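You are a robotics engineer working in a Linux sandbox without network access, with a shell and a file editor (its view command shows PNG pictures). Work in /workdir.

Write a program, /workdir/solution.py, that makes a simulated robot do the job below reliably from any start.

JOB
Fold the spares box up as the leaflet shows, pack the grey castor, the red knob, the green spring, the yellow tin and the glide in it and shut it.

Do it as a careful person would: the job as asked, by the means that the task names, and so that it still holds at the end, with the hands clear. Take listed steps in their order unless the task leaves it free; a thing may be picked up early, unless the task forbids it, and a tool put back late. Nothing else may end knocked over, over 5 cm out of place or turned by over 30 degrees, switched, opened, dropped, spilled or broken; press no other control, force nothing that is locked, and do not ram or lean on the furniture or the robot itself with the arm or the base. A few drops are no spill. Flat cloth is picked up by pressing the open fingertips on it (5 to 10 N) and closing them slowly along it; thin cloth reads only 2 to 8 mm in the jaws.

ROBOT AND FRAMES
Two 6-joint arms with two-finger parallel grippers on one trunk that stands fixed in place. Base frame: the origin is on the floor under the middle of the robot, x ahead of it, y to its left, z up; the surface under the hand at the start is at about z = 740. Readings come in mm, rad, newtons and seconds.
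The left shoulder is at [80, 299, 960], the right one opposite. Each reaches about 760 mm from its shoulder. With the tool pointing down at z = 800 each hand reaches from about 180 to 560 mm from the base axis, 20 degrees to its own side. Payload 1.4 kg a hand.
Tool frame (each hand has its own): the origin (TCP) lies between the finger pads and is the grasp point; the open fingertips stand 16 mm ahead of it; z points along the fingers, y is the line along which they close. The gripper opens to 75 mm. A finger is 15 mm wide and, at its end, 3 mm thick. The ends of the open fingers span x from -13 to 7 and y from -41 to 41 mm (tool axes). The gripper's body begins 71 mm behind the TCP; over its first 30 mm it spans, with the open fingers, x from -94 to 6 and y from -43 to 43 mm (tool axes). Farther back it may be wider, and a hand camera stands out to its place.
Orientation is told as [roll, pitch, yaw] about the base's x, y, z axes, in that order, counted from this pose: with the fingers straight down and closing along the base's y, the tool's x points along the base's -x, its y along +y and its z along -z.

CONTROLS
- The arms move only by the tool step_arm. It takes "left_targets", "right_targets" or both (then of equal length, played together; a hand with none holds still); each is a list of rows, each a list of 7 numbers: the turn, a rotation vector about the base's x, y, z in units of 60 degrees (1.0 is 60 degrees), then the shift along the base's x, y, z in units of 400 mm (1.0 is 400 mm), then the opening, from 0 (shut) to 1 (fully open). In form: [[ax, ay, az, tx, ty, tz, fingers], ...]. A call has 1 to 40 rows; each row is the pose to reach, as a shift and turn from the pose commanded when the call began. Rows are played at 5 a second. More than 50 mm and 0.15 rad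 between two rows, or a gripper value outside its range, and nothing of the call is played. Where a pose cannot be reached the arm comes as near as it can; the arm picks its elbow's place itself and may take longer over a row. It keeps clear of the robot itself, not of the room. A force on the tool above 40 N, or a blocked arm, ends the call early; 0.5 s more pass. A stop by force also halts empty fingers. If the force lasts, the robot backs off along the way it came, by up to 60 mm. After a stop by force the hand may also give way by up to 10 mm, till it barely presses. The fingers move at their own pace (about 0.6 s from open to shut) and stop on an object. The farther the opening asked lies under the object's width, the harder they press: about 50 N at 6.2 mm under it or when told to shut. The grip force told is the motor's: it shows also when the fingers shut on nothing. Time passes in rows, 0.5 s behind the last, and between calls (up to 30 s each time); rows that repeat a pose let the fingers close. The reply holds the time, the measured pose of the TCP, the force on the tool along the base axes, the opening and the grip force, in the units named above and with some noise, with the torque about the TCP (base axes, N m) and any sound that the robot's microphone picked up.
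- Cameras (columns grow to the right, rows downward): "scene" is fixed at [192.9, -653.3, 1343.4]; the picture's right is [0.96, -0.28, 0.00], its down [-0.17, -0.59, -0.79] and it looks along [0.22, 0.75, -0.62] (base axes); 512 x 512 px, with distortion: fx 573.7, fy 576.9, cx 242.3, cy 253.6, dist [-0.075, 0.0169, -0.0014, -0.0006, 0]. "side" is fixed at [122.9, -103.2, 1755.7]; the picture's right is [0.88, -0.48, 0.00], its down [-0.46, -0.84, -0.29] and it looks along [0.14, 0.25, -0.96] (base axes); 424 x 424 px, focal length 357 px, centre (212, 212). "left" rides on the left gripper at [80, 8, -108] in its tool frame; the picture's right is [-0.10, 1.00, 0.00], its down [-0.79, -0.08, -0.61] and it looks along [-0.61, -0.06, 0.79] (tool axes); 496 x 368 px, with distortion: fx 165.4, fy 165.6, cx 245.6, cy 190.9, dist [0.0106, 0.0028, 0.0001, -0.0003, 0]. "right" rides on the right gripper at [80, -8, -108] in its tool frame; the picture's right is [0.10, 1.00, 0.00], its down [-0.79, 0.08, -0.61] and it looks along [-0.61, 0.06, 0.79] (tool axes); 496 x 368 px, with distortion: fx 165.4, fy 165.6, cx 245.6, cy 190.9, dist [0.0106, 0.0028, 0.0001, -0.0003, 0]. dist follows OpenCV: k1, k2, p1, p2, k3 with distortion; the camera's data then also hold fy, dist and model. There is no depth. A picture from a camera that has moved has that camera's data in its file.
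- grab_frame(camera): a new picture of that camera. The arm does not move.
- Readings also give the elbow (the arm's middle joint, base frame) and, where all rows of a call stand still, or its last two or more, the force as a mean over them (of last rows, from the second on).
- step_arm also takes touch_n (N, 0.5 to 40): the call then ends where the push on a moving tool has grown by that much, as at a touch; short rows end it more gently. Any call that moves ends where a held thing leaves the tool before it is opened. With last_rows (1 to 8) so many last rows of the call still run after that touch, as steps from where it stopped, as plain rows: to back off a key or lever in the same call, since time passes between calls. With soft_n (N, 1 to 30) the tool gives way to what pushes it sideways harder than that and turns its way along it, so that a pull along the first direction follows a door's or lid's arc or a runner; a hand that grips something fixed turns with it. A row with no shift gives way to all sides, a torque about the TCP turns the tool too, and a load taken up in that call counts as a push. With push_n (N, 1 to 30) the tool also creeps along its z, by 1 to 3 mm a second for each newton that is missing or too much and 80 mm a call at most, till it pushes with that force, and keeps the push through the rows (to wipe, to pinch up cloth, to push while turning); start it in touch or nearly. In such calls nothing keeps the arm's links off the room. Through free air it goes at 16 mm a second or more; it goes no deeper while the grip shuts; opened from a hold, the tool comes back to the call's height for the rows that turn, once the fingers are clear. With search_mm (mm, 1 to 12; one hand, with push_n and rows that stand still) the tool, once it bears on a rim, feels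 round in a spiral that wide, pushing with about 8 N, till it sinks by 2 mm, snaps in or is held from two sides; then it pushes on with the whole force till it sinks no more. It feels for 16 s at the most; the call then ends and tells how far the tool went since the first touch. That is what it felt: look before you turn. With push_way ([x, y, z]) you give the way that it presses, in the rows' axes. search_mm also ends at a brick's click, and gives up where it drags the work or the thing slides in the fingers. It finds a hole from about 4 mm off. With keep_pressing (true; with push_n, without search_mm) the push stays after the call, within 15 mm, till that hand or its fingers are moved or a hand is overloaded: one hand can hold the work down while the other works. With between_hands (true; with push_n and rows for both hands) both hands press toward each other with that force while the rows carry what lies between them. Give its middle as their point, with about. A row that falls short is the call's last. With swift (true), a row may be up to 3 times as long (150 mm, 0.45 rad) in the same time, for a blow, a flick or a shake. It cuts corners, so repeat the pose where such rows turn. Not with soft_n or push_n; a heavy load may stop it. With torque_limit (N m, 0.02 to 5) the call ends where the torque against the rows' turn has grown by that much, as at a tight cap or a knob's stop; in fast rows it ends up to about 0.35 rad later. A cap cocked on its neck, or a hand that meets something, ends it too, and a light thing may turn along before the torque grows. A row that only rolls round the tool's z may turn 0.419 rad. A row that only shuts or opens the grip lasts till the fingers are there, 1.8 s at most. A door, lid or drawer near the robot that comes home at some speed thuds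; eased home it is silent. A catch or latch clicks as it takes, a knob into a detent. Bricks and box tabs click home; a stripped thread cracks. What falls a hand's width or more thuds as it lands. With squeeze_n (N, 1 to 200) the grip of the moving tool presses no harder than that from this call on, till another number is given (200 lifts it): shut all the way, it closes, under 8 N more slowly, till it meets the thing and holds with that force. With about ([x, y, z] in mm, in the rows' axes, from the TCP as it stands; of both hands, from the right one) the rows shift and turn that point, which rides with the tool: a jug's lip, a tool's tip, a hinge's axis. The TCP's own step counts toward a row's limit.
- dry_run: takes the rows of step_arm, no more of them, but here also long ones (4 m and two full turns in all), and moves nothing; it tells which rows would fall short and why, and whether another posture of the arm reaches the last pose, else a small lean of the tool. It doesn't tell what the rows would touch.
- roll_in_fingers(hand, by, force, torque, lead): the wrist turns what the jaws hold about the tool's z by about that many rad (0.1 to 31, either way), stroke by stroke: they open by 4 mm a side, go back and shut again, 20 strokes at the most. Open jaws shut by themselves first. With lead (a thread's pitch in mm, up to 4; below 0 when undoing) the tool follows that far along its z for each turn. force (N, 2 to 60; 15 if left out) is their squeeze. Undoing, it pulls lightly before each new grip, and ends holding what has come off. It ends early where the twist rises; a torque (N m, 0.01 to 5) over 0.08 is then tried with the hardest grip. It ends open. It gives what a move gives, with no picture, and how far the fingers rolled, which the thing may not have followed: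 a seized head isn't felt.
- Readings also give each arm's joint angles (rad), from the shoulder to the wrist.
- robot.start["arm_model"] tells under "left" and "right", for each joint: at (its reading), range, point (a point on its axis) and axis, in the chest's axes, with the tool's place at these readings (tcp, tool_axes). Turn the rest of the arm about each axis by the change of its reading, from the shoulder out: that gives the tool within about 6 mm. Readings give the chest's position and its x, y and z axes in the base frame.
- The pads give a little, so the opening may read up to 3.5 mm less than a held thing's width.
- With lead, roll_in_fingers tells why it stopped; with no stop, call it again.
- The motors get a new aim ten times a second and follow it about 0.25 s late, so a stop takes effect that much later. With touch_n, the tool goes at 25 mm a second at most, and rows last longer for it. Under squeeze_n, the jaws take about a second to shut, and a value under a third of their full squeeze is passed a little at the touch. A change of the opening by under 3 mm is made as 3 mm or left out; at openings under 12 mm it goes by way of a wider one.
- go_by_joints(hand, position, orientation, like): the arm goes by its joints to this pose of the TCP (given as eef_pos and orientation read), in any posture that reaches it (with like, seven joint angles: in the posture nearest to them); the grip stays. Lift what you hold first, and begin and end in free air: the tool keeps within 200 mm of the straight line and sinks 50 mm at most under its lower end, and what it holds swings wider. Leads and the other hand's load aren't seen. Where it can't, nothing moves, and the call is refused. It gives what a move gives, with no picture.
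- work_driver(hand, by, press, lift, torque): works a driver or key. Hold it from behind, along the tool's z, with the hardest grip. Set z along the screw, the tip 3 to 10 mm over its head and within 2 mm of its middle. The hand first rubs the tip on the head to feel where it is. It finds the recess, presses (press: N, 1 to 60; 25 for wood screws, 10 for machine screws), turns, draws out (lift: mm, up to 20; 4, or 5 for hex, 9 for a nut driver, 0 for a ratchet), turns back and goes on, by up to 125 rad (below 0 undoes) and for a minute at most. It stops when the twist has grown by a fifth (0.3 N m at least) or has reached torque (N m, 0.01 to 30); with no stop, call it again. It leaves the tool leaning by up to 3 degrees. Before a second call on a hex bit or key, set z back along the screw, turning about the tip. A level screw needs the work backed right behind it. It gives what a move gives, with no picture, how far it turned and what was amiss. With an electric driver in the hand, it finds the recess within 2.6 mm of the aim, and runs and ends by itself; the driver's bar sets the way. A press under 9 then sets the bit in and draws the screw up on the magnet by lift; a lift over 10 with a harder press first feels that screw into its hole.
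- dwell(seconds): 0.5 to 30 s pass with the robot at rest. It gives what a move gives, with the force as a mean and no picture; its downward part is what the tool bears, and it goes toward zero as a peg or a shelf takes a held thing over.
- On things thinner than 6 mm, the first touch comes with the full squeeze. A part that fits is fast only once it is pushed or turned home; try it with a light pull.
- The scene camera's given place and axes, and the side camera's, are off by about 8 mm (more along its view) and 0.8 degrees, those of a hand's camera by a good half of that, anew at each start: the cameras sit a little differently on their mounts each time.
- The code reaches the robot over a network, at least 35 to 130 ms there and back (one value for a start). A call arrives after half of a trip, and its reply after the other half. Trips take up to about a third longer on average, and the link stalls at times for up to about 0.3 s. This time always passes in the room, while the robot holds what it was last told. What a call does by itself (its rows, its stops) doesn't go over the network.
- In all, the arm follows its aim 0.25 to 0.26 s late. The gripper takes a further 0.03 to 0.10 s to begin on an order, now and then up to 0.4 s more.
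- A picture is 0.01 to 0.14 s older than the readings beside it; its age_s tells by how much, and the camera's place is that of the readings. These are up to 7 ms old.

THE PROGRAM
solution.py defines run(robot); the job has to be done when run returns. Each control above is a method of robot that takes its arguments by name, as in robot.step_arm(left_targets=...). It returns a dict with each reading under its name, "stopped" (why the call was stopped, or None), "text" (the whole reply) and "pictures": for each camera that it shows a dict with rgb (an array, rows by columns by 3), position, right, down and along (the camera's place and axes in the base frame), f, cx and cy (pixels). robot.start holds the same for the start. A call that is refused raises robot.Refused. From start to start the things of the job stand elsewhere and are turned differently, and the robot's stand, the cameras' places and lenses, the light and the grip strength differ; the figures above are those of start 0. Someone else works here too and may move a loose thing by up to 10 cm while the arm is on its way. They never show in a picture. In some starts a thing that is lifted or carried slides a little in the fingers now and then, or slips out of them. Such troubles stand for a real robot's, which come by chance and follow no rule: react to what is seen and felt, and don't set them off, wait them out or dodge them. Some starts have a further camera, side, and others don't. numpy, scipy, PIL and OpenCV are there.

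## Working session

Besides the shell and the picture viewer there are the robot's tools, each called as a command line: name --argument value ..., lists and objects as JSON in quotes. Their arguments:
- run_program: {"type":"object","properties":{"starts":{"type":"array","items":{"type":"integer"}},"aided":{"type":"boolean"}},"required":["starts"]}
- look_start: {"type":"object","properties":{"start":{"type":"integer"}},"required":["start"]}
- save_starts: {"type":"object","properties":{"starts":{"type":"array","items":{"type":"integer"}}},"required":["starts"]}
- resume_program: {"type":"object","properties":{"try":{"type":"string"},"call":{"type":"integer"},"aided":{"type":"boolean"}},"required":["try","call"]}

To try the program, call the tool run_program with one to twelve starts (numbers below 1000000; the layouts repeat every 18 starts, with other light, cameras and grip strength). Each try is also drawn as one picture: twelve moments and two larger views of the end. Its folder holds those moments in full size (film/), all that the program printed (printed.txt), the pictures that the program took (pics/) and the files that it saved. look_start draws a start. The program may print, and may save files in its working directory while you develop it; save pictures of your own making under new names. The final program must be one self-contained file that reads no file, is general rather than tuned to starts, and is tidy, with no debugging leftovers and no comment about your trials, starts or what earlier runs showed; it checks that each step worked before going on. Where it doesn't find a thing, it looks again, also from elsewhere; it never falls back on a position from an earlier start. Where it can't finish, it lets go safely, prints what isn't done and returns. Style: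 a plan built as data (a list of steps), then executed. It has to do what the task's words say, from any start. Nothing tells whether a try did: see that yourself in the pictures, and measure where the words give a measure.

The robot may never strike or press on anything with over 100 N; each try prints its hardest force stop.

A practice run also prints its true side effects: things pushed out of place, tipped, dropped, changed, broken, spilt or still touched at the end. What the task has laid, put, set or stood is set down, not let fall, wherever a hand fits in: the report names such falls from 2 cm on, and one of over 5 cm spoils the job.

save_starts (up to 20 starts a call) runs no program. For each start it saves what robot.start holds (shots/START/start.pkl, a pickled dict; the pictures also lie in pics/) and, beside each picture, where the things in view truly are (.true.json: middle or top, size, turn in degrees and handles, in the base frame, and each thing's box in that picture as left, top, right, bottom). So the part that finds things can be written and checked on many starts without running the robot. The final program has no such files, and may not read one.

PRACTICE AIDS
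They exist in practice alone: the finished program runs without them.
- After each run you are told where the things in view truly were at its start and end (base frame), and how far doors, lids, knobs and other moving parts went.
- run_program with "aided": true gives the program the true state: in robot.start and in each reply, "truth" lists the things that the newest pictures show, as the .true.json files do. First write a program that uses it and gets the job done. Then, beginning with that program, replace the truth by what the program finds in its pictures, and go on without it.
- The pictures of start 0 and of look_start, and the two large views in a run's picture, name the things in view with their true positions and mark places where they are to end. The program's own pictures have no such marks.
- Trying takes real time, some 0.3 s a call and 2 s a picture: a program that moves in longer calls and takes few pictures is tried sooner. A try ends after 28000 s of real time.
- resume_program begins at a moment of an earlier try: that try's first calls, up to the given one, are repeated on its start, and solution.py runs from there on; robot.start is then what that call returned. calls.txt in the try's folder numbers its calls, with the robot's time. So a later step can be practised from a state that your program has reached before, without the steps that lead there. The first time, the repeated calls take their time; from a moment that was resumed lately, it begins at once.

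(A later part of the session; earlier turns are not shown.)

```bash
cd /workdir && cat src/b_arm.py && cat src/c_sight.py
```

```text
from a_base import *
# ---------------------------------------------------------------- the arms

DOWN = np.diag([-1.0, 1.0, -1.0])
LOWEST = np.array([-2.583, -1.536, 0.38, -1.536, 0.035, -2.059])
HIGHEST = np.array([3.019, 2.059, 3.054, 1.536, 3.107, 2.059])
STIFFNESS = np.array([75, 72, 75, 21, 18, 15.0])      # N m / rad of the servos
DRAG = np.array([3.5, 10, 7, 5, 6, 6]) * 1e-3         # rad by which friction makes a joint trail
FLEX = np.array([1, 1.2, 0.5, 5, 7, 3]) * 1e-3        # rad / N m that the encoders do not see
PLAY = np.array([2.6, 0.6, 0, 0, 1, 0.7]) * 1e-3      # rad of backlash
LINK_WEIGHTS = np.array([0, 1.4, 1, 0.45, 0.4, 0.75]) * 9.81
TIP = np.array([0, 0, 16.0])
OPEN = 75.0


def chain(side, q):
    """Points on the six joint axes, the axes, and the tool's pose. side: 1 left, -1 right."""
    q = np.moveaxis(q, -1, 0)
    A0 = spin(2, q[0])
    A1 = A0 @ spin(1, q[1])
    A2 = A1 @ spin(1, q[2] - np.pi / 2)
    A3 = A2 @ spin(1, q[3] - np.pi / 2)
    A4 = A3 @ spin(0, np.pi / 2 - q[4])
    A5 = A4 @ spin(2, -q[5])
    steps = [0 * A0[..., 0] + [60, -300, 960], A0 @ [20, 0, 0], A1 @ [0, 0, 264], A2 @ [245, 0, 60],
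             A3 @ [0, 0, -74], 0 * A0[..., 0], A5 @ [-44, 0, -166.3]]
    mirror = np.array([1, -side, 1])
    points = np.cumsum(np.stack(steps, -2), -2) * mirror
    axes = np.stack([A0[..., 2], A0[..., 1], A0[..., 1], A0[..., 1], -A3[..., 0], -A4[..., 2]], -2)
    R = A5 @ DOWN * np.outer(mirror, mirror)
    return points[..., :6, :], axes * mirror * -side, rigid(R, points[..., 6, :])


def joints_of(side, T):
    """Joint angles for tool pose(s); beyond its reach the elbow comes out over-stretched."""
    mirror = np.array([1, -side, 1])
    M = T[..., :3, :3] * np.outer(mirror, mirror) @ DOWN
    wrist = T[..., :3, 3] * mirror + M @ [44, 0, 166.3] - [60, -300, 960]
    q0 = np.arctan2(wrist[..., 1], wrist[..., 0])
    N = spin(2, -q0) @ M
    pitch = np.arctan2(N[..., 0, 2], N[..., 2, 2])
    out = np.hypot(wrist[..., 0], wrist[..., 1]) - 20 + 74 * np.sin(pitch)
    up = wrist[..., 2] + 74 * np.cos(pitch)
    upper, fore = 264.0, np.hypot(245, 60)
    cosine = (out ** 2 + up ** 2 - upper ** 2 - fore ** 2) / (2 * upper * fore)
    bend = np.arccos(np.clip(cosine, -1, 1))
    q1 = np.arctan2(out, up) - np.arctan2(fore * np.sin(bend), upper + fore * np.cos(bend))
    q2 = bend + np.arctan2(60, 245) - np.maximum(cosine - 1, 0)
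    return np.stack([q0, q1, q2, pitch - q1 - q2 + np.pi, np.arccos(np.clip(-N[..., 1, 2], -1, 1)),
                     -np.arctan2(N[..., 1, 0], N[..., 1, 1])], -1)


def joint_room(q):
    return np.minimum(q - LOWEST, HIGHEST - q).min(-1)


def hand(yaw, lean_x=0.0, lean_y=0.0):
    """Tool orientation: fingers down, turned by yaw, then their tips swung towards +x and +y."""
    return spin(1, -rad(lean_x)) @ spin(0, rad(lean_y)) @ spin(2, rad(yaw)) @ DOWN


def place(R, point, at=TIP):
    """The tool pose with orientation R that has the tool's point `at` at `point`."""
    return rigid(R, np.asarray(point, float) - times(R, at))


class Arm:
    """Turns true poses and wanted forces into rows for a soft arm with calibration errors.

    The calibration holds six joint offsets, the camera's mount and the pose of the arm's foot.
    """

    def __init__(self, name, reply, calibration):
        self.name, self.side = name, 1 if name == 'left' else -1
        self.calibration = calibration
        self.heading = np.zeros(6)
        self.at = TIP
        self.home = place(hand(0), [300, 320 * self.side, 930])
        self.read(reply)
        self.opening = self.width
        self.restart()

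    def read(self, reply):
        R = Rotation.from_euler('xyz', reply[self.name + '_orientation']).as_matrix() @ DOWN
        self.told = rigid(R, reply[self.name + '_eef_pos'])
        self.force = np.array(reply[self.name + '_force'], float)
        self.width = float(reply[self.name + '_width'])

    def restart(self):
        """Take the measured pose as the commanded one."""
        self.rows, self.push = [], np.zeros(6)
        self.aim = self.last_row = self.told
        self.plan = self.pose()
        self.q = self.joints(self.plan)

    def foot(self, calibration):
        centre = np.array([60, 300 * self.side, 960.0])
        R = turn(calibration[15:18])
        return rigid(R, centre + calibration[12:15] - R @ centre)

    def joints(self, T):
        return joints_of(self.side, inverse(self.foot(self.calibration)) @ T)

    def yielding(self, q, push, at):
        """What the joints give unseen under weight and push, and the torques of the push."""
        P, Z, T = chain(self.side, q)
        lever = apply(T, at)[..., None, :] - P
        torque = np.sum(np.cross(Z, lever) * push[..., None, :3] + Z * push[..., None, 3:], -1) * 1e-3
        centres = (P + P[..., [0, 2, 3, 4, 4, 5], :]) / 2
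        centres[..., 5, :] += 70 * Z[..., 5, :]
        carried = np.triu(np.ones((6, 6))) * LINK_WEIGHTS
        moment = carried @ centres - P * carried.sum(1)[:, None]
        weight = (moment[..., 0] * Z[..., 1] - moment[..., 1] * Z[..., 0]) * 1e-3
        return FLEX * (weight - torque) - PLAY * np.clip(self.heading + torque / 0.3, -1, 1), torque

    def aim_joints(self, q, push, at):
        give, torque = self.yielding(q, push, at)
        return q - self.calibration[:6] - give + torque / STIFFNESS

    def firmest(self, T, at=TIP):
        """The hardest press downwards that does not take the aim so far off that the arm counts as blocked."""
        P, Z, tool = chain(self.side, self.joints(T))
        speed = np.cross(Z, apply(tool, at)[..., None, :] - P)
        give = np.sum(speed * speed[..., 2:] / STIFFNESS[:, None], -2) * 1e-3
        return np.minimum(19, 88 / np.linalg.norm(give, axis=-1))

    def bent_joints(self):
        q = joints_of(self.side, self.told)
        return q + self.yielding(q, self.push, self.at)[0]

    def pose(self, calibration=None, bent=None):
        """Where the tool truly is."""
        calibration = self.calibration if calibration is None else calibration
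        bent = self.bent_joints() if bent is None else bent
        return self.foot(calibration) @ chain(self.side, bent + calibration[:6])[2]

    def add(self, q, push):
        self.heading = np.clip(self.heading + 3 * (q - self.q) / DRAG, -1, 1)
        aim = self.aim_joints(q, push, self.at) + DRAG * self.heading
        if joint_room(aim) < -0.03:
            raise Trouble(f'the {self.name} arm cannot reach')
        T = chain(self.side, aim)[2]
        distance, angle = gap(self.last_row, T)
        n = int(max(distance / 48, angle / 0.145)) + 1
        self.rows += [(blend(self.last_row, T, k / n), self.opening) for k in range(1, n + 1)]
        self.last_row, self.q = T, q

    def go(self, T, push=(), opening=None, at=None, step=30.0):
        """Queue a straight move of the tool's point `at`, ending with this force and torque there."""
        push = np.r_[push, np.zeros(6 - len(push))]
        self.opening = self.opening if opening is None else opening
        self.at = self.at if at is None else at
        point = rigid(p=self.at)
        distance, angle = gap(self.plan @ point, T @ point)
        n = int(max(distance / step, angle / 0.12, np.linalg.norm((push - self.push)[:3]) / 4.5)) + 1
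        for u in np.arange(1, n + 1) / n:
            pose = blend(self.plan @ point, T @ point, u) @ inverse(point)
            self.add(self.joints(pose), self.push + u * (push - self.push))
        self.plan, self.push = T, push
        return self

    def swing(self, path):
        """Queue a free move through these joint angles."""
        self.push = np.zeros(6)
        for q in path:
            self.add(q, self.push)
        self.plan = self.foot(self.calibration) @ chain(self.side, self.q)[2]
        return self

    def wait(self, rows=1, opening=None):
        self.opening = self.opening if opening is None else opening
        self.rows += [(self.last_row, self.opening)] * rows
        return self

    def rise(self, height):
        return self.go(self.plan).go(shift(0, 0, height) @ self.plan)


def beads(a, b, n):
    return np.linspace(a, b, n)


def finger_beads():
    """Spheres (x, y, z, radius) that fill one shut finger, from its tip up."""
    rows = []
    for depth, n in ((2, 2), (11, 3), (23, 4), (38, 5), (56, 5), (74, 5)):
        radius = (3.5 + depth * np.interp(np.linspace(0, 1, n), [0, 0.35, 1], [0.1, 0.27, 0.12])) / 2
        x = np.linspace(7 - radius[0], -8 - 1.08 * depth + radius[-1], n)
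        rows.append(np.c_[x, radius, np.full(n, 16 - depth), radius])
    return np.vstack(rows)


FINGER = finger_beads()
BODY = np.vstack([beads((-12, -26, -88, 22), (-76, -26, -88, 22), 3), beads((-12, 26, -88, 22), (-76, 26, -88, 22), 3),
                  beads((-44, 0, -115, 33), (-44, 0, -175, 33), 3), beads((10, 0, -125, 14), (86, 0, -116, 20), 4)])
TIP_BEADS = np.flatnonzero(np.tile(FINGER[:, 2] > 0, 2))
PAD_BEADS = np.flatnonzero(np.tile(FINGER[:, 2] > -45, 2))
RADII = np.r_[FINGER[:, 3], FINGER[:, 3], BODY[:, 3], [36] * 2, [38] * 8]


def arm_beads(side, q, opening):
    """Centres of the spheres (RADII) that fill fingers, hand, wrist and forearm."""
    P, Z, T = chain(side, q)
    finger = FINGER[:, :3] + vec(0, np.asarray(opening)[..., None] / 2, 0)
    tool = T[..., None, :, :]
    elbow, fore, wrist = (P[..., k:k + 1, :] for k in (2, 3, 4))
    forward = Z[..., 4:5, :] * side
    return np.concatenate([apply(tool, finger), apply(tool, finger * [1, -1, 1]), apply(tool, BODY[:, :3]),
                           wrist + forward * [[45], [70]], wrist + (fore - wrist) * [[0.55], [1]],
                           fore + (elbow - fore) * np.linspace(0.15, 1, 6)[:, None]], -2)
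from b_arm import *
# ---------------------------------------------------------------- seeing the card

MOUNT = {'left': rigid(turn([-0.4967, -0.5469, 1.6024]), [79.8, 7.7, -107.7]),
         'right': rigid(turn([-0.5342, -0.4843, 1.4156]), [79.8, -7.7, -107.7])}
OPEN_TIPS = np.array([[6, -40, 16.5], [6, 40, 16.5]])


class Lens:
    """A picture with its camera model."""

    def __init__(self, picture):
        self.image = picture['rgb'].astype(np.float32)
        self.size = np.array(self.image.shape[1::-1])
        self.focal = np.array([picture['f'], picture.get('fy', picture['f'])])
        self.centre = np.array([picture['cx'], picture['cy']])
        self.dist = np.array(picture.get('dist', np.zeros(5)), float)
        U, _, V = np.linalg.svd(np.c_[picture['right'], picture['down'], picture['along']])
        self.pose = rigid(U @ V, picture['position'])

    def warp(self, n):
        x, y = n[..., 0], n[..., 1]
        r = np.minimum(x * x + y * y, 6.0)
        k1, k2, p1, p2, k3 = self.dist
        gain = 1 + r * (k1 + r * (k2 + r * k3))
        return np.stack([x * gain + 2 * p1 * x * y + p2 * (r + 2 * x * x),
                         y * gain + p1 * (r + 2 * y * y) + 2 * p2 * x * y], -1)

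    def pixels(self, points):
        return self.warp(points[..., :2] / np.maximum(points[..., 2:], 1.0)) * self.focal + self.centre

    def rays(self, pixels):
        n = warped = (np.asarray(pixels, float) - self.centre) / self.focal
        for _ in range(5):
            n = n + warped - self.warp(n)
        return vec(n[..., 0], n[..., 1], 1)

    def shows(self, points, border=6):
        pixels = self.pixels(points)
        return (points[..., 2] > 25) & (pixels > border).all(-1) & (pixels < self.size - 1 - border).all(-1)


def sample(image, pixels):
    flat = pixels.astype(np.float32).reshape(len(pixels), -1, 2)
    values = cv2.remap(image, flat[..., 0], flat[..., 1], cv2.INTER_LINEAR, borderMode=cv2.BORDER_REPLICATE)
    return values.reshape(pixels.shape[:-1] + image.shape[2:])


def warmth(rgb):
    return (rgb[..., 0] - rgb[..., 2]) / (rgb[..., 0] + rgb[..., 2] + 10)


def cast(frames, rays):
    """Depth of the first panel on each ray; frames map the panels to the camera."""
    depth = np.full(len(rays), np.inf)
    for name, T in frames.items():
        normals = PANELS[name].planes[:, :3] @ T[:3, :3].T
        slope = normals @ rays.T
        t = (PANELS[name].planes[:, 3] + normals @ T[:3, 3])[:, None] / np.where(abs(slope) < 1e-9, 1e-9, slope)
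        enter, leave = np.where(slope < 0, t, -np.inf).max(0), np.where(slope >= 0, t, np.inf).min(0)
        depth = np.where((enter < leave) & (enter > 0), np.minimum(enter, depth), depth)
    return depth


EDGE_POINTS = np.vstack([panel.edge_points for panel in PANELS.values()])
EDGE_OWNER = np.repeat(np.arange(len(PANELS)), [len(panel.edge_points) for panel in PANELS.values()])


def edge_points(frames, index=slice(None), ahead=0.0):
    T = np.array(list(frames.values()))[EDGE_OWNER[index]]
    return apply(T, EDGE_POINTS[index, :3] + ahead * EDGE_POINTS[index, 3:])


def silhouette(lens, frames):
    """The edge points on the card's outline in a picture: their numbers, pixels and outward normals."""
    points = edge_points(frames)
    pixels = lens.pixels(points)
    along = lens.pixels(edge_points(frames, ahead=1.0)) - pixels
    length = np.hypot(*along.T)
    index = np.flatnonzero(lens.shows(points) & (length * points[:, 2] / lens.focal[0] > 0.25))
    pixels, normals = pixels[index], along[index, ::-1] * [1, -1] / length[index, None]
    card = np.array([cast(frames, lens.rays(pixels + normals * k)) < np.inf for k in (-5, -2.5, -0.15, 0.15, 2.5, 5)])
    outward, inward = card[:3].all(0) & ~card[3:].any(0), card[3:].all(0) & ~card[:3].any(0)
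    normals[inward] *= -1
    keep = outward | inward
    return index[keep], pixels[keep], normals[keep]


def find_edges(image, pixels, normals, span):
    """How far along each normal the card ends against the table, and whether it was seen to."""
    span = span[:, None]
    reach = np.ceil(span.max())
    k = np.arange(-reach - 3, reach + 4.0)
    lines = pixels[:, None] + normals[:, None] * k[:, None]
    colour = np.mean([sample(image, lines + normals[:, None, ::-1] * [-j, j]) for j in (-1.2, 0, 1.2)], 0)
    u = colour[..., 0] - colour[..., 2]
    fall = (u[:, :-4] + 1.5 * u[:, 1:-3] - 1.5 * u[:, 3:-1] - u[:, 4:]) / 2.5
    inner, outer, here, k = colour[:, :-6], colour[:, 6:], fall[:, 1:-1], k[3:-3]
    good = ((here >= fall[:, :-2]) & (here > fall[:, 2:]) & (here > 12) & (abs(k) <= span) & (warmth(inner) > 0.09)
            & (warmth(outer) < np.minimum(warmth(inner) - 0.12, 0.08)) & (outer[..., 2] > 1.08 * inner[..., 2]))
    score = good * np.minimum(here, 45) * np.exp(-0.7 * (k / span) ** 2)
    best = score.argmax(1)
    a, b, c = (fall[np.arange(len(pixels)), best + j] for j in range(3))
    return k[best] + np.clip(0.5 * (a - c) / np.minimum(a - 2 * b + c, -1e-6), -0.5, 0.5), score.max(1) > 0


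def find_fingertip(grey, pixel, r=14):
    """The pixel of the dark fingertip near this one, if it stands against an even background."""
    u, v = pixel.astype(int)
    patch = grey[v - r:v + r + 8, u - r:u + r + 1]
    light, dark = np.median(patch[:r // 2]), np.percentile(patch[-8:], 15)
    if light < 1.5 * dark + 10:
        return None
    count, labels = cv2.connectedComponents((patch < (light + dark) / 2).astype(np.uint8))
    finger = (labels == np.bincount(labels[-1], minlength=count)[1:].argmax() + 1).astype(np.uint8)
    top = np.flatnonzero(finger.any(1))[0]
    near = cv2.dilate(finger, np.ones((5, 5)))
    ring = (cv2.dilate(near, np.ones((5, 5))) > near)[:top + 8]
    core = cv2.erode(finger, np.ones((3, 3)))[top + 4:top + 9] > 0
    if not 4 < top < len(patch) - 9 or not core.any():
        return None
    around = patch[:top + 8][ring]
    light = np.median(around)
    if around.std() > 0.08 * light:
        return None
    cover = np.clip((light - patch) / (light - np.median(patch[top + 4:top + 9][core])), 0, 1) * near
    widths = cover.sum(1)
    row = np.interp(2.0, np.maximum.accumulate(widths[:top + 6]), np.arange(top + 6))
    middles = cover @ np.arange(2 * r + 1) / np.maximum(widths, 1e-6)
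    return np.array([u - r + np.interp(row + np.arange(2, 6), np.arange(len(patch)), middles).mean(), v - r + row])


def slopes(function, x, index):
    """Jacobian of a function with respect to some entries of x."""
    value = function(x)
    J = np.zeros((len(value), len(x)))
    for i in index:
        J[:, i] = (function(x + 1e-5 * (np.arange(len(x)) == i)) - value) / 1e-5
    return J


class Belief:
    """Kalman filter for the box's place, its creases, both arms' calibration and one picture's jitter."""

    PLACE = np.arange(3)
    FOLDS = np.arange(3, 3 + len(CREASES))
    ARM = {'left': FOLDS[-1] + 1 + np.arange(18), 'right': FOLDS[-1] + 19 + np.arange(18)}
    JITTER = FOLDS[-1] + 37 + np.arange(6)

    def __init__(self):
        self.x = np.zeros(self.JITTER[-1] + 1)
        self.P = np.eye(len(self.x)) * 0.2 ** 2
        for index in self.ARM.values():
            self.expect(index, [0, -0.011, 0.012] + [0] * 11 + [-2, 0, -0.014, 0],
                        [0.01, 0.012, 0.015, 0.035, 0.03, 0.05, 4, 4, 5] + [0.008] * 3 + [5, 5, 5, 0.008, 0.008, 0.003])

    def box(self, x=None):
        x = self.x if x is None else x
        return rigid(spin(2, x[2]), [x[0], x[1], TABLE])

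    def folds(self, x=None):
        return dict(zip(CREASES, (self.x if x is None else x)[self.FOLDS]))

    def expect(self, index, value, deviation):
        self.x[index] = value
        self.P[index, :] = self.P[:, index] = 0
        self.P[index, index] = np.square(deviation)

    def expect_folds(self, folds, deviation):
        self.expect(self.FOLDS[[CREASES.index(name) for name in folds]], list(folds.values()), deviation)

    def loosen(self, mm):
        self.P[self.PLACE, self.PLACE] += np.square([mm, mm, mm / 150])

    def camera(self, arm, bent, x):
        calibration = x[self.ARM[arm.name]]
        return arm.pose(calibration, bent) @ MOUNT[arm.name] @ nudge(calibration[6:12]) @ nudge(x[self.JITTER])

    def see_fingertips(self, arm, lens):
        index = self.ARM[arm.name][6:12]
        for tip in OPEN_TIPS:
            def pixel(x):
                return lens.pixels(apply(inverse(MOUNT[arm.name] @ nudge(x[index])), tip))

            seen = find_fingertip(lens.image.mean(2), pixel(0 * self.x))
            if seen is None:
                continue
            J, error = slopes(pixel, self.x, index), seen - pixel(self.x)
            S = J @ self.P @ J.T + 0.25 * np.eye(2)
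            if error @ np.linalg.solve(S, error) < 14:
                gain = self.P @ J.T @ np.linalg.inv(S)
                self.x, self.P = self.x + gain @ error, self.P - gain @ S @ gain.T

    def see_card(self, arm, lens):
        """Fit the card's outline to a picture; returns the share of the outline that was found."""
        self.expect(self.JITTER, 0, [0.7] * 3 + [0.002] * 3)
        bent, x, C, W, share = arm.bent_joints(), self.x.copy(), self.P, np.linalg.inv(self.P), 0.0

        def view(x):
            return inverse(self.camera(arm, bent, x)) @ self.box(x)

        for round_ in range(7):
            V, frames = view(x), panel_frames(self.folds(x))
            index, pixels, normals = silhouette(lens, {name: V @ T for name, T in frames.items()})
            if len(index) < 8:
                break

            def across(V, points):
                return np.sum(lens.pixels(apply(V, points)) * normals, 1)

            points = edge_points(frames, index)
            J = (slopes(lambda x: across(view(x), points), x, np.r_[self.PLACE, self.ARM[arm.name], self.JITTER])
                 + slopes(lambda x: across(V, edge_points(panel_frames(self.folds(x)), index)), x, self.FOLDS))
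            doubt = np.maximum(np.sum(J @ self.P * J, 1) * 0.36 ** round_, np.sum(J @ C * J, 1))
            span = np.clip(2.5 * np.sqrt(doubt), 3, 28)
            offset, found = find_edges(lens.image, pixels, normals, span)
            J, offset, span, change = J[found], offset[found], span[found], np.zeros(len(x))
            for k in (2, 3, 5):
                scale = np.maximum(span / k, 0.6)
                weight = 0.2 / scale ** 2 / (1 + ((offset - J @ change) / scale) ** 2) ** 1.5
                H = W + J.T @ (J * weight[:, None])
                change = np.linalg.solve(H, J.T @ (weight * offset) - W @ (x - self.x))
            x, C = x + change, np.linalg.inv(H)
            share = np.sum(abs(offset - J @ change) < 1.2) / len(index)
        self.x, self.P = x, (C + C.T) / 2
        lens.pose = self.camera(arm, bent, x)
        return share
```

```bash
cd /workdir && cat src/d_plan.py && cat src/f_fold.py
```

```text
from c_sight import *
# ---------------------------------------------------------------- choosing and making moves

SHELF = np.array([[1, 0, 0, 168], [0, 1, 0, 425], [0, -1, 0, 425], [0, 0, 1, 853], [0, 0, -1, -795.0]])
UNLIMITED = 200


@dataclass
class Move:
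    """A waypoint of a stroke. Pose, push and point hold one entry for each option of the stroke."""
    pose: np.ndarray
    opening: float = 0.0
    force: np.ndarray = (0.0, 0.0, 0.0)
    torque: np.ndarray = (0.0, 0.0, 0.0)
    at: np.ndarray = (0.0, 0.0, 16.0)
    folds: dict = field(default_factory=dict)   # creases that the stroke has bent by then
    touches: tuple = ()                         # panels or spares that the pads may touch
    grip: float = 0.0                           # how far under `opening` the jaws are asked to go
    step: float = 30.0
    pause: int = 0
    cost: np.ndarray = 0.0                      # how little each option is liked

    def push(self):
        return np.concatenate(np.broadcast_arrays(self.force, self.torque), -1).astype(float)


@dataclass
class Stroke:
    """The ways to do one thing: rows of options, and an arm's moves for such rows."""
    options: np.ndarray
    moves: callable
    mismatch: callable = None  # of a hold: how badly each row suits the working hand's option


def penalty(margin):
    return np.where(margin > 0, np.exp(-np.maximum(margin, 0)), np.inf)


def solid_distance(points, planes):
    return (points @ planes[:, :3].T - planes[:, 3]).max(-1)


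def arm_gap(one, many):
    """Least distance of one arm's beads from each set of the other's."""
    one, many = (np.float32(points - [350, 0, 850]) for points in (one, many))
    square = (many * many).sum(-1)[..., None] + (one * one).sum(-1) - 2 * many @ one.T
    return (np.sqrt(np.maximum(square, 0)) - np.float32(RADII[:, None] + RADII)).min((1, 2))


class Hands:
    """Both arms, what is known of the table, and moves that keep clear of it."""

    def __init__(self, robot):
        self.robot, self.belief = robot, Belief()
        self.arms = [Arm(name, robot.start, self.belief.x[Belief.ARM[name]]) for name in ('left', 'right')]
        self.spares, self.obstacles = {}, []

    def other(self, arm):
        return self.arms[arm is self.arms[0]]

    def call(self, control, **arguments):
        return getattr(self.robot, control)(**arguments)

    def play(self, **options):
        """Play the queued rows of both arms together."""
        queues = {arm: arm.rows for arm in self.arms if arm.rows}
        for arm in self.arms:
            arm.rows = []
        count, text = max(map(len, queues.values()), default=0), ''
        for first in range(0, count, 40):
            parts = {arm: [rows[min(k, len(rows) - 1)] for k in range(first, min(count, first + 40))]
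                     for arm, rows in queues.items()}
            targets = {arm.name + '_targets': [[*rotvec(T[:3, :3] @ arm.aim[:3, :3].T) / rad(60),
                                                *(T[:3, 3] - arm.aim[:3, 3]) / 400, opening / OPEN]
                                               for T, opening in part] for arm, part in parts.items()}
            try:
                reply = self.call('step_arm', **targets, **options)
            except self.robot.Refused as refusal:
                for arm in parts:
                    arm.restart()
                raise Trouble(f'a move was refused: {refusal}') from None
            for arm in self.arms:
                arm.read(reply)
            for arm, part in parts.items():
                arm.aim = part[-1][0]
            text += reply['text']
            if reply['stopped'] or 'out of reach' in reply['text']:
                for arm in parts:
                    arm.restart()
                raise Trouble(f'a move was cut short: {reply["stopped"] or "out of reach"}')
        return text

    def picture(self, arm):
        lens = Lens(self.call('grab_frame', camera=arm.name)['pictures'][arm.name])
        arm.told = lens.pose @ inverse(MOUNT[arm.name])
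        if arm.width > OPEN - 1:
            self.belief.see_fingertips(arm, lens)
        lens.pose = self.belief.camera(arm, arm.bent_joints(), self.belief.x)
        return lens

    def look(self, arm):
        lens = self.picture(arm)
        lens.share = self.belief.see_card(arm, lens)
        for each in self.arms:
            each.calibration = self.belief.x[Belief.ARM[each.name]]
        return lens

    def shapes(self, arm, q, opening, push=np.zeros(6), at=TIP):
        """Beads of the arm as it stands, beads as its controller sees it, and the room left to its joints."""
        aim = arm.aim_joints(q, push, at)
        real = apply(arm.foot(arm.calibration), arm_beads(arm.side, q, opening))
        return real, arm_beads(arm.side, aim, opening), joint_room(aim)

    def margins(self, shapes, folds={}, touches=()):
        """Clearances, each in units of what is comfortable."""
        real, aimed, room = shapes
        tips, pads = np.zeros((2, len(RADII)))
        tips[TIP_BEADS] = pads[PAD_BEADS] = 999
        card, things = np.full((2,) + real.shape[:-1], 999.0)
        local = apply(inverse(self.belief.box()), real)
        for name, frame in panel_frames(self.belief.folds() | folds).items():
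            card = np.minimum(card, card_distance(local, name, frame) + pads * (name in touches))
        for name, spare in self.spares.items():
            things = np.minimum(things, spare.distance(real) + pads * (name in touches))
        for planes in self.obstacles:
            things = np.minimum(things, (solid_distance(real, planes) - RADII - 6) / 2 + RADII)
        clearances = [(card - 1, 5), (things - 1, 5), (real[..., 2] - TABLE + tips, 3),
                      (np.minimum(solid_distance(real, SHELF), solid_distance(aimed, SHELF)) - 2, 5)]
        return np.stack([room / 0.06] + [(d - RADII).min(-1) / unit for d, unit in clearances], -1)

    def rate(self, arm, moves):
        """The options of a stroke that can be made: their numbers, their costs and their beads at each move."""
        count = max(len(move.pose) for move in moves)
        joints = [np.broadcast_to(arm.joints(move.pose), (count, 6)) for move in moves]
        keep = np.flatnonzero(joint_room(np.array(joints)).min(0) > -0.05)
        cost, shapes = np.zeros((len(keep), 5)), []
        for move, q in zip(moves, joints):
            if not len(keep):
                break
            push, at = np.broadcast_to(move.push(), (count, 6)), np.broadcast_to(move.at, (count, 3))
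            shape = self.shapes(arm, q[keep], move.opening, push[keep], at[keep])
            cost = np.maximum(cost, penalty(self.margins(shape, move.folds, move.touches)))
            good = np.isfinite(cost).all(1)
            keep, cost, shapes = keep[good], cost[good], [s[:, good] for s in shapes + [np.array(shape[:2])]]
        return keep, cost.sum(1) + np.broadcast_to(sum(move.cost for move in moves), count)[keep], np.array(shapes)

    def choose(self, stroke, hold=None, arms=None):
        """The least cost of a stroke, its arm and option, and the other arm's option for holding meanwhile."""
        best, choice = np.inf, None
        for arm in arms or self.arms:
            moves = stroke.moves(arm, stroke.options)
            keep, cost, shapes = self.rate(arm, moves)
            if not len(keep):
                continue
            if hold is None:
                if cost.min() < best:
                    best, choice = cost.min(), (arm, stroke.options[keep[cost.argmin()]], None)
                continue
            holding = hold.moves(self.other(arm), hold.options)
            holding += [replace(holding[-1], folds=move.folds, cost=0) for move in moves[::-2]]
            held, held_cost, held_shapes = self.rate(self.other(arm), holding)
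            for i in np.argsort(cost)[:200 * bool(len(held))]:
                total = cost[i] + held_cost + hold.mismatch(hold.options[held], stroke.options[keep[i]])
                crowding = np.zeros(len(held))
                for shape in shapes[::-2, :, i]:
                    for k in (0, 1):
                        j = np.flatnonzero(total + crowding < best)
                        crowding[j] = np.maximum(crowding[j], penalty((arm_gap(shape[k], held_shapes[-1, k, j]) - 5) / 8))
                j = np.argmin(total + crowding)
                if total[j] + crowding[j] < best:
                    best, choice = total[j] + crowding[j], (arm, stroke.options[keep[i]], hold.options[held[j]])
        return best, choice

    def route(self, arm, goal, opening):
        """Joint angles of a free way to a pose, or None."""
        other, best, choice = self.other(arm), np.inf, None
        beside = self.shapes(other, other.q, other.width, other.push, other.at)
        start = arm.plan
        for via, first, last in itertools.product(([], [arm.home]), (0, 45, 110), (0, 45, 110)):
            corners = arm.joints(np.array([start, shift(0, 0, first) @ start, *via, shift(0, 0, last) @ goal, goal]))
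            path = [corners[0]]
            for a, b in zip(corners, corners[1:]):
                n = int(np.ceil(np.max(abs(b - a) / [0.06, 0.07, 0.09, 0.11, 0.11, 0.13])))
                path += list(np.linspace(a, b, n + 1)[1:])
            if len(path) / 40 > best:
                continue
            shapes = self.shapes(arm, np.array(path), np.where(np.arange(len(path)) < len(path) // 2, arm.width, opening))
            apart = np.minimum(arm_gap(beside[0], shapes[0]), arm_gap(beside[1], shapes[1]))
            margins = np.c_[self.margins(shapes), (apart - 5) / 8]
            allowed = np.minimum(0, np.minimum(margins[0], margins[-1]) - 0.3)
            allowed[-1] = min(0, margins[0, -1] - 0.1)
            cost = len(path) / 40 + np.exp(-np.clip(margins / 3, -2, None)).sum() / 4
            if (margins >= allowed).all() and cost < best:
                best, choice = cost, path
        return choice

    def travel(self, arm, goal, opening=None):
        """Queue a move through free air; the other arm makes way if it has to."""
        opening = arm.opening if opening is None else opening
        path = self.route(arm, goal, opening)
        if path is None and not self.other(arm).push.any():
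            self.park(self.other(arm))
            path = self.route(arm, goal, opening)
        if path is None:
            raise Trouble(f'no free way for the {arm.name} arm')
        arm.swing(path[:len(path) // 2])
        arm.opening = opening
        return arm.swing(path[len(path) // 2:])

    def park(self, arm):
        if gap(arm.plan, arm.home)[0] > 25:
            path = self.route(arm, arm.home, arm.opening)
            if path is None:
                raise Trouble(f'no free way for the {arm.name} arm')
            arm.swing(path)
            self.play()

    def follow(self, arm, moves, holder=None):
        """Queue a stroke; the hand that holds the work leans against its sideways push."""
        for move in moves:
            arm.go(move.pose, move.push(), max(move.opening - move.grip, 0), np.array(move.at), move.step)
            arm.wait(move.pause)
            if holder:
                holder.wait(max(0, len(arm.rows) - len(holder.rows) - 1))
                holder.go(holder.plan, np.r_[-0.45 * move.push()[:2], holder.push[2]])
from d_plan import *
# ---------------------------------------------------------------- folding

SHUT = np.vstack([FINGER, FINGER * [1, -1, 1, 1]])
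FLAT = panel_frames({})


def stands_out(R, direction, depth=12):
    """How far the last `depth` mm of the shut fingers stand out from their tip in this direction."""
    near = SHUT[SHUT[:, 2] > TIP[2] - depth]
    way = times(np.swapaxes(R, -1, -2), direction)
    return np.max(way @ (near[:, :3] - TIP).T + near[:, 3], -1)


def free_edge(name):
    """The middle and half the length of a panel's free edge, along its crease."""
    corners = apply(inverse(crease_frame(name)), vec(*PANELS[name].corners.T, 0))
    ends = corners[corners[:, 0] > PANELS[name].width - 0.5, 1]
    return ends.mean(), np.ptp(ends) / 2


def outward(angle):
    """Direction of a panel that is folded by this angle, and the normal of its outer face."""
    c, s = np.cos(rad(angle)), np.sin(rad(angle))
    return vec(c, 0, s), vec(s, 0, -c)


def overhang(R):
    """By how many degrees the fingers lean over an edge that they push towards -x."""
    return np.degrees(np.arctan((stands_out(R, [-1, 0, 0], 25) - stands_out(R, [-1, 0, 0], 5)) / 21))


def clear(move, offset, **more):
    """A waypoint beside another, with no push."""
    return replace(move, pose=rigid(p=offset) @ move.pose, force=np.zeros(3), torque=np.zeros(3), **more)


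class Folder(Hands):
    """The strokes that fold the card."""

    def hinge(self, name):
        return self.belief.box() @ FLAT[name] @ crease_frame(name)

    def holding(self, xs, ys, best):
        """Shut fingers press the card on the table at one of these places, if they can near `best`."""
        def moves(arm, options):
            x, y, yaw, lean_x, lean_y = options.T
            R, box = hand(yaw, lean_x, lean_y), self.belief.box()
            low = 2 * HALF + stands_out(R, -UP)
            over = [Move(box @ place(R, vec(x, y, low + z)), step=20, touches=tuple(PANELS) * (z < 9)) for z in (70, 6, 0)]
            press = arm.firmest(over[2].pose)
            return [*over[:2], replace(over[2], force=-5 * UP, step=3),
                    replace(over[2], force=vec(0, 0, -press), cost=np.hypot(lean_x, lean_y) / 80 + (19 - press) / 5)]

        def mismatch(options, work):
            return np.hypot(*(options[:, :2] - best(work)).T) / 80

        return Stroke(grid(xs, ys, range(-135, 181, 45), (-20, 0, 20), (-28, 0, 28)), moves, mismatch)

    def begin(self, stroke, hold=None, arms=None):
        """Choose a stroke, take hold, look from its first pose; returns the arm, its moves and the holder."""
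        cost, choice = self.choose(stroke, hold, arms)
        if choice is None:
            raise Trouble('no room for the hands')
        arm, option, held = choice
        holder = self.other(arm) if hold else None
        if holder:
            self.travel(holder, hold.moves(holder, held)[0].pose, 0)
            self.play()
            self.follow(holder, hold.moves(holder, held)[1:])
            self.play()
        else:
            self.park(self.other(arm))
        first = stroke.moves(arm, option)[0]
        self.travel(arm, first.pose, first.opening).wait(1)
        self.play()
        self.look(arm)
        return arm, stroke.moves(arm, option), holder

    def end(self, holder):
        if holder:
            holder.rise(65)
            self.play()
        self.belief.loosen(2)

    def cracking(self, name):
        """One open finger pins the card beside a crease; the other grips the flap's edge and tips it up."""
        width, (middle, half) = PANELS[name].width, free_edge(name)
        span = OPEN - 5

        def moves(arm, options):
            along, flip, lean = options.T
            F = self.hinge(name)

            def move(tilt, opening, height=0, down=0, inward=0, lift=0, **more):
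                at = vec(np.where(lean * flip < 0, 5, -7) * (lean != 0), -flip * opening / 2, TIP[2])
                R = spin(1, -rad(tilt)) @ spin(0, rad(lean)) @ hand(-90 * flip)
                return Move(F @ place(R, vec(width - span, along, HALF + height), at), opening,
                            times(F[:3, :3], vec(-inward, 0, -down)), F[:3, 1] * -lift * opening, at,
                            touches=tuple(PANELS), **more)

            firm = np.minimum(1, np.arange(1, 9) / 4)
            press = arm.firmest(move(0, OPEN).pose, move(0, OPEN).at)
            cost = abs(along - middle) / 100 + abs(lean) / 20 + (19 - press) / 3
            return [move(-3, OPEN, 50, cost=cost), move(-3, OPEN, 6, step=10), move(-3, OPEN, 0, 8, lift=-3, step=3),
                    move(-3, OPEN, 0, press, lift=-3), move(-3, span, 0, press, 3, -3, grip=9, pause=4),
                    *[move(tilt, span, 0, press - k, 3 + 5 * k, 4 * k, grip=14)
                      for tilt, k in zip(np.linspace(1, 27, 8), firm)],
                    move(27, OPEN, 0, press - 4), move(0, OPEN), move(0, OPEN, 60)]

        places = (-22, 0, 22, -80, 80) if name == 'inner' else middle + np.linspace(-1, 1, 7) * (half - 12)
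        return Stroke(grid(places, (-1, 1), range(-24, 25, 8)), moves)

    def crack(self, name):
        arm, moves, _ = self.begin(self.cracking(name))
        self.follow(arm, moves[:-1])
        self.play(squeeze_n=15)
        self.follow(arm, moves[-1:])
        self.play(squeeze_n=UNLIMITED)
        self.end(None)

    def pushing(self, root, name, folds, R, along, yields, overlap, share=0.85):
        """The shut fingers bear on a panel's edge or outer face while the crease `yields` gives way."""
        F, frames = self.hinge(root), panel_frames(self.belief.folds() | folds)
        to_root = inverse(frames[PANELS[root].parent] @ crease_frame(root))
        panel, crease = (to_root @ frames[n] @ crease_frame(n) for n in (name, yields))
        angle = (np.degrees(np.arctan2(panel[2, 0], panel[0, 0])) + 90) % 360 - 90
        edge = apply(panel, [PANELS[name].width, 0, -HALF])
        way, normal = outward(np.maximum(angle, 90 + np.degrees(np.arcsin(R[..., 0, 2]))))
        tip = edge - min(overlap, edge[2] + 1) * way + stands_out(R, -normal)[..., None] * normal + vec(0, along, 0)
        lever = edge - overlap * outward(angle)[0] * (angle > 85) - crease[:3, 3]
        slope = (np.degrees(np.arctan2(lever[2], lever[0])) + 90) % 360 - 90
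        radial, across = outward(slope)
        need = share * crease_moment(yields, folds[yields] + 3, self.belief.folds()[yields]) / np.linalg.norm(lever)
        slant = np.clip(90 + overhang(R) - slope - 10, 15, 68)
        force = -need * (across + np.tan(rad(slant))[..., None] * radial)
        return Move(F @ place(R, tip), 0, times(F[:3, :3], force), folds=folds, touches=(name,), step=12)

    def folding_over(self, name, angle):
        """A raised flap is pushed over until it nearly lies on its neighbour, so that it springs back upright."""
        middle, half = free_edge(name)

        def moves(arm, options):
            along, R = options.T[0], hand(*options.T[1:])
            rest, away = max(self.belief.folds()[name], 6), self.hinge(name)[:3, 0]

            def at(a, overlap=14, share=0.85):
                return self.pushing(name, name, {name: a}, R, along, name, overlap, share)

            cost = abs(along - middle) / 150 + (np.maximum(overhang(R) + 5, 0) / 18) ** 2 + np.hypot(*options.T[2:]) / 80
            first = at(rest)
            approach = [clear(first, 9 * away + 65 * UP, cost=cost), clear(first, 9 * away + 8 * UP, step=20),
                        clear(first, 9 * away, step=4), replace(first, step=3)]
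            if rest < 25:
                approach += [at(a, 10) for a in (22, 35, 48, 62)] + [at(45, 10, 0.3), clear(at(28, 10), 4 * away),
                                                                   clear(at(28, 15), 4 * away, step=4)]
            return [*approach, *map(at, np.linspace(max(rest, 28) + 8, angle - 20, 9)), at(angle - 10), at(angle),
                    *[at(a, share=(a - 90) / 100) for a in (135, 112, 90)], clear(at(80), 8 * away + 45 * UP)]

        options = grid(middle + np.linspace(-1, 1, 5) * (half - 12), range(-90, 91, 30), (-24, -12, 0, 12), (-20, 0, 20))
        return Stroke(options[overhang(hand(*options.T[1:])) < 24], moves)

    def felt_fold(self, arm, name):
        """The angle to which the fingertips have pushed a flap, or nan if they are off it."""
        near = SHUT[SHUT[:, 2] > 0]
        x, _, z = apply(inverse(self.hinge(name)) @ arm.pose(), near[:, :3]).T
        radius = np.hypot(x, z)
        angles = np.degrees(np.arctan2(z, x) + np.arcsin(np.minimum((near[:, 3] + HALF) / radius, 1)))
        return max(angles[radius < PANELS[name].width + 1], default=np.nan)

    def holding_for(self, name):
        """Where to hold the card while this flap is folded over."""
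        def beside(work):
            return apply(crease_frame(name), [-90, work[0], 0])[:2]

        if name.endswith('side'):
            return self.holding(np.array([-55, -25, 5]) * PANELS[name].way[0], (-62, -30, 0, 30, 62), beside)
        if name == 'flap':
            return self.holding((-60, -30, 0, 30, 60), (160, 175, 190), beside)
        return self.holding(np.array([-60, -30, 0]) * PANELS[name].way[0], (142, 170, 200, 230, 260), beside)

    def fold_over(self, name, angle):
        arm, moves, holder = self.begin(self.folding_over(name, angle), self.holding_for(name))
        self.follow(arm, moves[:-6], holder)
        self.play()
        R, tip = inverse(self.hinge(name))[:3, :3] @ arm.plan[:3, :3], apply(inverse(self.hinge(name)) @ arm.plan, TIP)
        felt, share = self.felt_fold(arm, name), 0.95
        for _ in range(8):
            self.note(f'over {felt:.0f} {arm.push[:3]}', arm)
            if not felt < angle - 2:
                break
            move = self.pushing(name, name, {name: min(felt + 9, angle + 2)}, R, tip[1], name, 14, share)
            self.follow(arm, [replace(move, pause=1)], holder)
            self.play()
            before, felt = felt, self.felt_fold(arm, name)
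            share = min(share + 0.12 * (felt < before + 4), 1.35)
        self.follow(arm, moves[-4:], holder)
        self.play()
        self.end(holder)
        self.belief.expect_folds({name: rest_after(angle + 4)}, 6)

    def turning_ear(self, name, angle):
        """The ear is pinched from above and rolled round its upright crease, nearly on to the side wall."""
        s, t = PANELS[PANELS[name].parent].way[0], PANELS[name].way[1]

        def moves(arm, options):
            radius, flip, lean = options.T
            box, rest = self.belief.box(), self.belief.folds()[name]

            def move(a, opening=3, height=0, load=0.0, **more):
                yaw = rad(90 * t + s * t * a)
                R = spin(2, yaw + np.pi * (flip < 0)) @ hand(0, lean)
                point = vec(96.6 * s + radius * np.cos(yaw), 73.3 * t + radius * np.sin(yaw), 33 + height)
                force = load / 2 / 40 * s * t * vec(-np.sin(yaw), np.cos(yaw), 0)
                return Move(box @ place(R, point), opening, box[:3, :3] @ force, load / 2 * s * t * UP, folds={name: a},
                            touches=(name, PANELS[name].parent), grip=3 * (opening == 3), **more)

            cost = abs(radius - 44) / 30 + (flip < 0) * 0.3 + abs(lean) / 20
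            return [move(rest, 30, 50, cost=cost), move(rest, 30, step=12), move(rest, pause=2),
                    *[move(a, load=crease_moment(name, a, rest)) for a in np.linspace(rest, angle, 9)[1:]],
                    move(angle, load=crease_moment(name, angle, rest), pause=1),
                    move(125, load=60), move(90), move(90, 22, pause=2), move(90, 22, 50)]

        return Stroke(grid((38, 44), (-1, 1), (-16, -8, 0, 8, 16)), moves)

    def turn_ear(self, name, angle):
        hold = self.holding((-50, 0, 50), (-165, -105, -40, 0, 40, 105, 165), lambda work: (0, 0))
        arm, moves, holder = self.begin(self.turning_ear(name, angle), hold)
        self.follow(arm, moves[:-4])
        self.play()
        self.note('turned', arm)
        self.follow(arm, moves[-4:])
        self.play()
        self.end(holder)
        self.belief.expect_folds({name: rest_after(angle)}, 8)
```

```bash
cd /workdir && cat dev/harness.py && cat solution.py && ls tmp runs shots/0 shots/0/* && cat tmp/mont.py tmp/end.py tmp/off1.py
```

```text
import sys; sys.path.insert(0,'/workdir/src')
import pickle,glob,time,os
from f_fold import *
np.set_printoptions(precision=1,suppress=True,linewidth=160)
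def draw(lens,frames,scale=2):
    im=cv2.resize(np.clip(lens.image[...,::-1],0,255).astype('u1'),None,fx=scale,fy=scale,interpolation=cv2.INTER_CUBIC)
    P=edge_points(frames);P=P[P[:,2]>20];P=P[cast(frames,P/P[:,2:])>P[:,2]-1]
    for u in lens.pixels(P): cv2.circle(im,tuple(np.clip(np.round((u+.5)*scale-.5),-9999,9999).astype(int)),1,(255,0,0),-1)
    return im
SHORT=lambda k:k[11:].replace('left ','L').replace('right ','R').replace(' wall','').replace('lid ','').replace('front ear','fe').replace('back ear','be')
class DevMixin:
    calls=0;truth={};verbose=True
    def log(s,*a):
        print(s.calls,*a)
    def call(s,control,**kw):
        r=getattr(s.robot,control)(**kw);s.calls+=1
        if 'truth' in r and control=='grab_frame': s.truth=dict(s.truth,**{t['name']:t for t in r['truth']})
        if control!='grab_frame':
            extra=[l for l in r['text'].split('\n') if l and not l.startswith(('time_s','left_','right_','chest','left joints allow','right joints allow','stops so far'))]
            if extra or r['stopped']: s.log('!!',r['stopped'],extra)
            s.now=r['time_s']
        return r
    def look(s,arm):
        lens=super().look(arm);V=inverse(lens.pose)@s.belief.box()
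        cv2.imwrite(f'v{s.calls:03d}.jpg',draw(lens,{k:V@T for k,T in panel_frames(s.belief.folds()).items()}))
        return lens
    def choose(s,*a,**k):
        t=time.time();c,ch=super().choose(*a,**k)
        if s.verbose: s.log('choose',round(c,2),ch and (ch[0].name,ch[1],ch[2]),f'{time.time()-t:.1f}s')
        return c,ch
    def true(s,*cams):
        s.truth={}
        for c in cams or ('scene',): s.call('grab_frame',camera=c)
        T=s.truth;b=T.get('spares box',{})
        return ' '.join(map(str,[*b.get('centre',[]),b.get('yaw'),b.get('tilt'),*[f"{SHORT(k)}={t['now']:.0f}" for k,t in sorted(T.items()) if k.startswith('spares') and 'now' in t and abs(t['now'])>=.8]]))
    def believed(s):
        x=s.belief.x;return f'{x[0]:.1f} {x[1]:.1f} {np.degrees(x[2]):.1f} '+' '.join(f"{SHORT('spares box '+k)}={v:.0f}" for k,v in s.belief.folds().items() if abs(v)>.8)
    def note(s,what,arm):
        B=s.belief.box();s.log(what,apply(inverse(B)@arm.pose(),arm.at),'plan',apply(inverse(B)@arm.plan,arm.at),'w',arm.width,'F',B[:3,:3].T@arm.force,s.true(arm.name,'scene'))
    def save(s):
        d={k:v for k,v in s.__dict__.items() if k!='robot'};pickle.dump(d,open(f'state{s.calls}.pkl','wb'));s.log('saved t',getattr(s,'now',0))
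    @classmethod
    def resume(cls,robot,run,call):
        s=cls.__new__(cls);s.__dict__=pickle.load(open(glob.glob(f'/workdir/runs/{run}*/state{call}.pkl')[0],'rb'));s.robot=robot;return s
    def boot(s):
        b=[t for t in s.robot.start['truth'] if t['name']=='spares box'][0]
        s.belief.expect([0,1,2],[*b['centre'][:2],rad(b['yaw'])],[3,3,.01]);c=s.belief.x[:2].copy()
        for dx,dy,z,yaw,lx,ly in [(-30,170,880,0,0,0),(-80,190,840,-50,0,-15),(-60,200,820,10,20,0)]:
            for a in s.arms: a.go(place(hand(yaw*a.side,lx,ly*a.side),[c[0]+dx,c[1]+dy*a.side,z]),step=40).wait(2)
            s.play()
            for a in s.arms: s.look(a)
        for a in s.arms: a.go(a.home,step=40)
        s.play()
class Dev(DevMixin,Folder): pass
class Fake:
    """offline robot: goes where it is told"""
    class Refused(Exception): pass
    def __init__(s):
        s.start={}
        for n,side in (('left',1),('right',-1)):
            s.start.update({n+'_orientation':[0,0,0],n+'_eef_pos':[300,320*side,946],n+'_force':[0,0,0],n+'_width':75})
class OfflineMixin:
    rows=0
    def play(s,**k):
        s.rows+=max(len(a.rows) for a in s.arms)+2.5
        for a in s.arms:
            a.rows=[];a.aim=a.last_row;a.width=a.opening;a.told=chain(a.side,a.aim_joints(a.q,a.push*0,a.at))[2]
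        return ''
    def look(s,arm): s.rows+=10
    def note(s,*a): pass
class Slow:
    """plays each move of a stroke in a call of its own and prints what is felt"""
    every=2;watch=None
    def follow(s,arm,moves,holder=None):
        if not holder: return super().follow(arm,moves,holder)
        for k in range(0,len(moves),s.every):
            super().follow(arm,moves[k:k+s.every],holder);s.play()
            B=s.belief.box();tip=lambda a:apply(inverse(B)@a.pose(),a.at);bead=lambda a:apply(a.foot(a.calibration),arm_beads(a.side,a.bent_joints()+a.calibration[:6],a.width))
            m=moves[k:k+s.every][-1]
            s.log([round(v) for v in m.folds.values()],tip(arm),tip(arm)-apply(inverse(B)@arm.plan,arm.at),'F',-B[:3,:3].T@arm.force,B[:3,:3].T@arm.push[:3],'H',tip(holder),'gap %.0f'%arm_gap(bead(arm),bead(holder)[None])[0],s.true('scene').split(' ',5)[-1])
import sys; sys.path.insert(0,'/workdir/dev')
from harness import *
def run(robot):
    J=Dev.resume(robot,'031',89);J.belief.expect_folds({'right side':78,'left side':92,'left front ear':-42,'left back ear':-42,'right front ear':-10,'right back ear':-10},2)
    for n in ('right side',):
        J.fold_over(n,152);J.log('folded',J.true('left','right','scene'));J.save()
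    J.belief.expect_folds({'right front ear':-30,'right back ear':-30},8)
    for n in ('right front ear','right back ear','left front ear','left back ear'):
        try: J.turn_ear(n,160)
        except Trouble as e: print(e);continue
        J.log('ear',J.true('left','right','scene'));J.save()
shots/0/start.pkl

runs:
002_start0
003_start0
004_start0
005_start3
006_start6
007_start13
008_start13
009_start13
010_start13
011_start13
012_start13
012_start3
013_start13
014_start13
015_start13
016_start13
017_start13
018_start13
019_start13
020_start4
021_start4
022_start4
023_start4
024_start4
025_start4
026_start4
027_start4
028_start4
029_start4
030_start4
031_start4
032_start4

shots/0:
pics
start.pkl

shots/0/pics:
000_left.json
000_left.png
000_left.true.json
000_right.json
000_right.png
000_right.true.json
000_scene.json
000_scene.png
000_scene.true.json
000_side.json
000_side.png
000_side.true.json

tmp:
a.png
an.py
cal1.py
cal2.py
cal3.py
cal4.py
cal5.py
cal6.py
cal7.py
cal8.py
cal9.py
dry.py
end.py
fits.pkl
g.py
geo.py
kin0.py
leaf.png
leaf.py
m0.png
m1.png
m2.png
mont.py
mos.png
off1.py
rect.py
t1.py
t2.py
top.py
truth.py
import sys,cv2,glob,numpy as np
# mont.py run cam idx,idx.. [x0,y0,x1,y1] [scale] [cols]
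run=sorted(glob.glob(f'/workdir/runs/{sys.argv[1]}*'))[-1];fs=sorted(glob.glob(f'{run}/pics/*_{sys.argv[2]}.png'),key=lambda f:int(f.split('/')[-1].split('_')[0]))
print(len(fs))
idx=[int(i) for i in sys.argv[3].split(',')] if sys.argv[3]!='all' else range(len(fs))
c=[int(i) for i in sys.argv[4].split(',')] if len(sys.argv)>4 and sys.argv[4]!='-' else [0,0,999,999]
s=float(sys.argv[5]) if len(sys.argv)>5 else 1;n=int(sys.argv[6]) if len(sys.argv)>6 else 3
ims=[]
for i in idx:
    im=cv2.resize(cv2.imread(fs[i])[c[1]:c[3],c[0]:c[2]],None,fx=s,fy=s,interpolation=cv2.INTER_CUBIC if s>1 else cv2.INTER_AREA)
    im=((im/255.)**.8*255).astype('u1')
    cv2.putText(im,f"{i}:"+fs[i].split('/')[-1][:-4],(5,15),0,.5,(0,255,0),1);ims.append(im)
while len(ims)%n: ims.append(ims[0]*0)
cv2.imwrite('/workdir/tmp/a.png',np.vstack([np.hstack(ims[k:k+n]) for k in range(0,len(ims),n)]))
import cv2,glob,numpy as np,sys
r=sorted(glob.glob(f'/workdir/runs/{sys.argv[1]}*'))[-1]
im=cv2.imread(r+'/film.png')[600:,640:]
fs=sorted(glob.glob(r+'/film/*'));k=[int(i) for i in sys.argv[2].split(',')] if len(sys.argv)>2 else [-1]
def crop(f):
    a=cv2.imread(f);a=((a/255.)**.7*255).astype('u1');return cv2.resize(a[110:350,200:440],(400,400),interpolation=cv2.INTER_CUBIC)
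cv2.imwrite('/workdir/tmp/a.png',np.hstack([crop(fs[i]) for i in k]+[((im[:,40:610]/255.)**.7*255).astype('u1')]))
import sys; sys.path.insert(0,'/workdir/dev')
from harness import *
class O(OfflineMixin,Dev): pass
J=O(Fake());J.belief.x[:3]=[float(sys.argv[1]),float(sys.argv[2]),rad(float(sys.argv[3]))]
t=time.time()
def flap(n,a):
    print(n);J.crack(n);J.belief.expect_folds({n:13},3);J.fold_over(n,a)
for n in ('left side','right side'): flap(n,170)
for n in ('left front ear','right front ear','left back ear','right back ear'): print(n);J.turn_ear(n,162)
J.belief.expect_folds({'front':90,'top':90,'inner':90},1)
for n in ('left wing','right wing','flap'): flap(n,175)
print(J.rows/5,time.time()-t)
```

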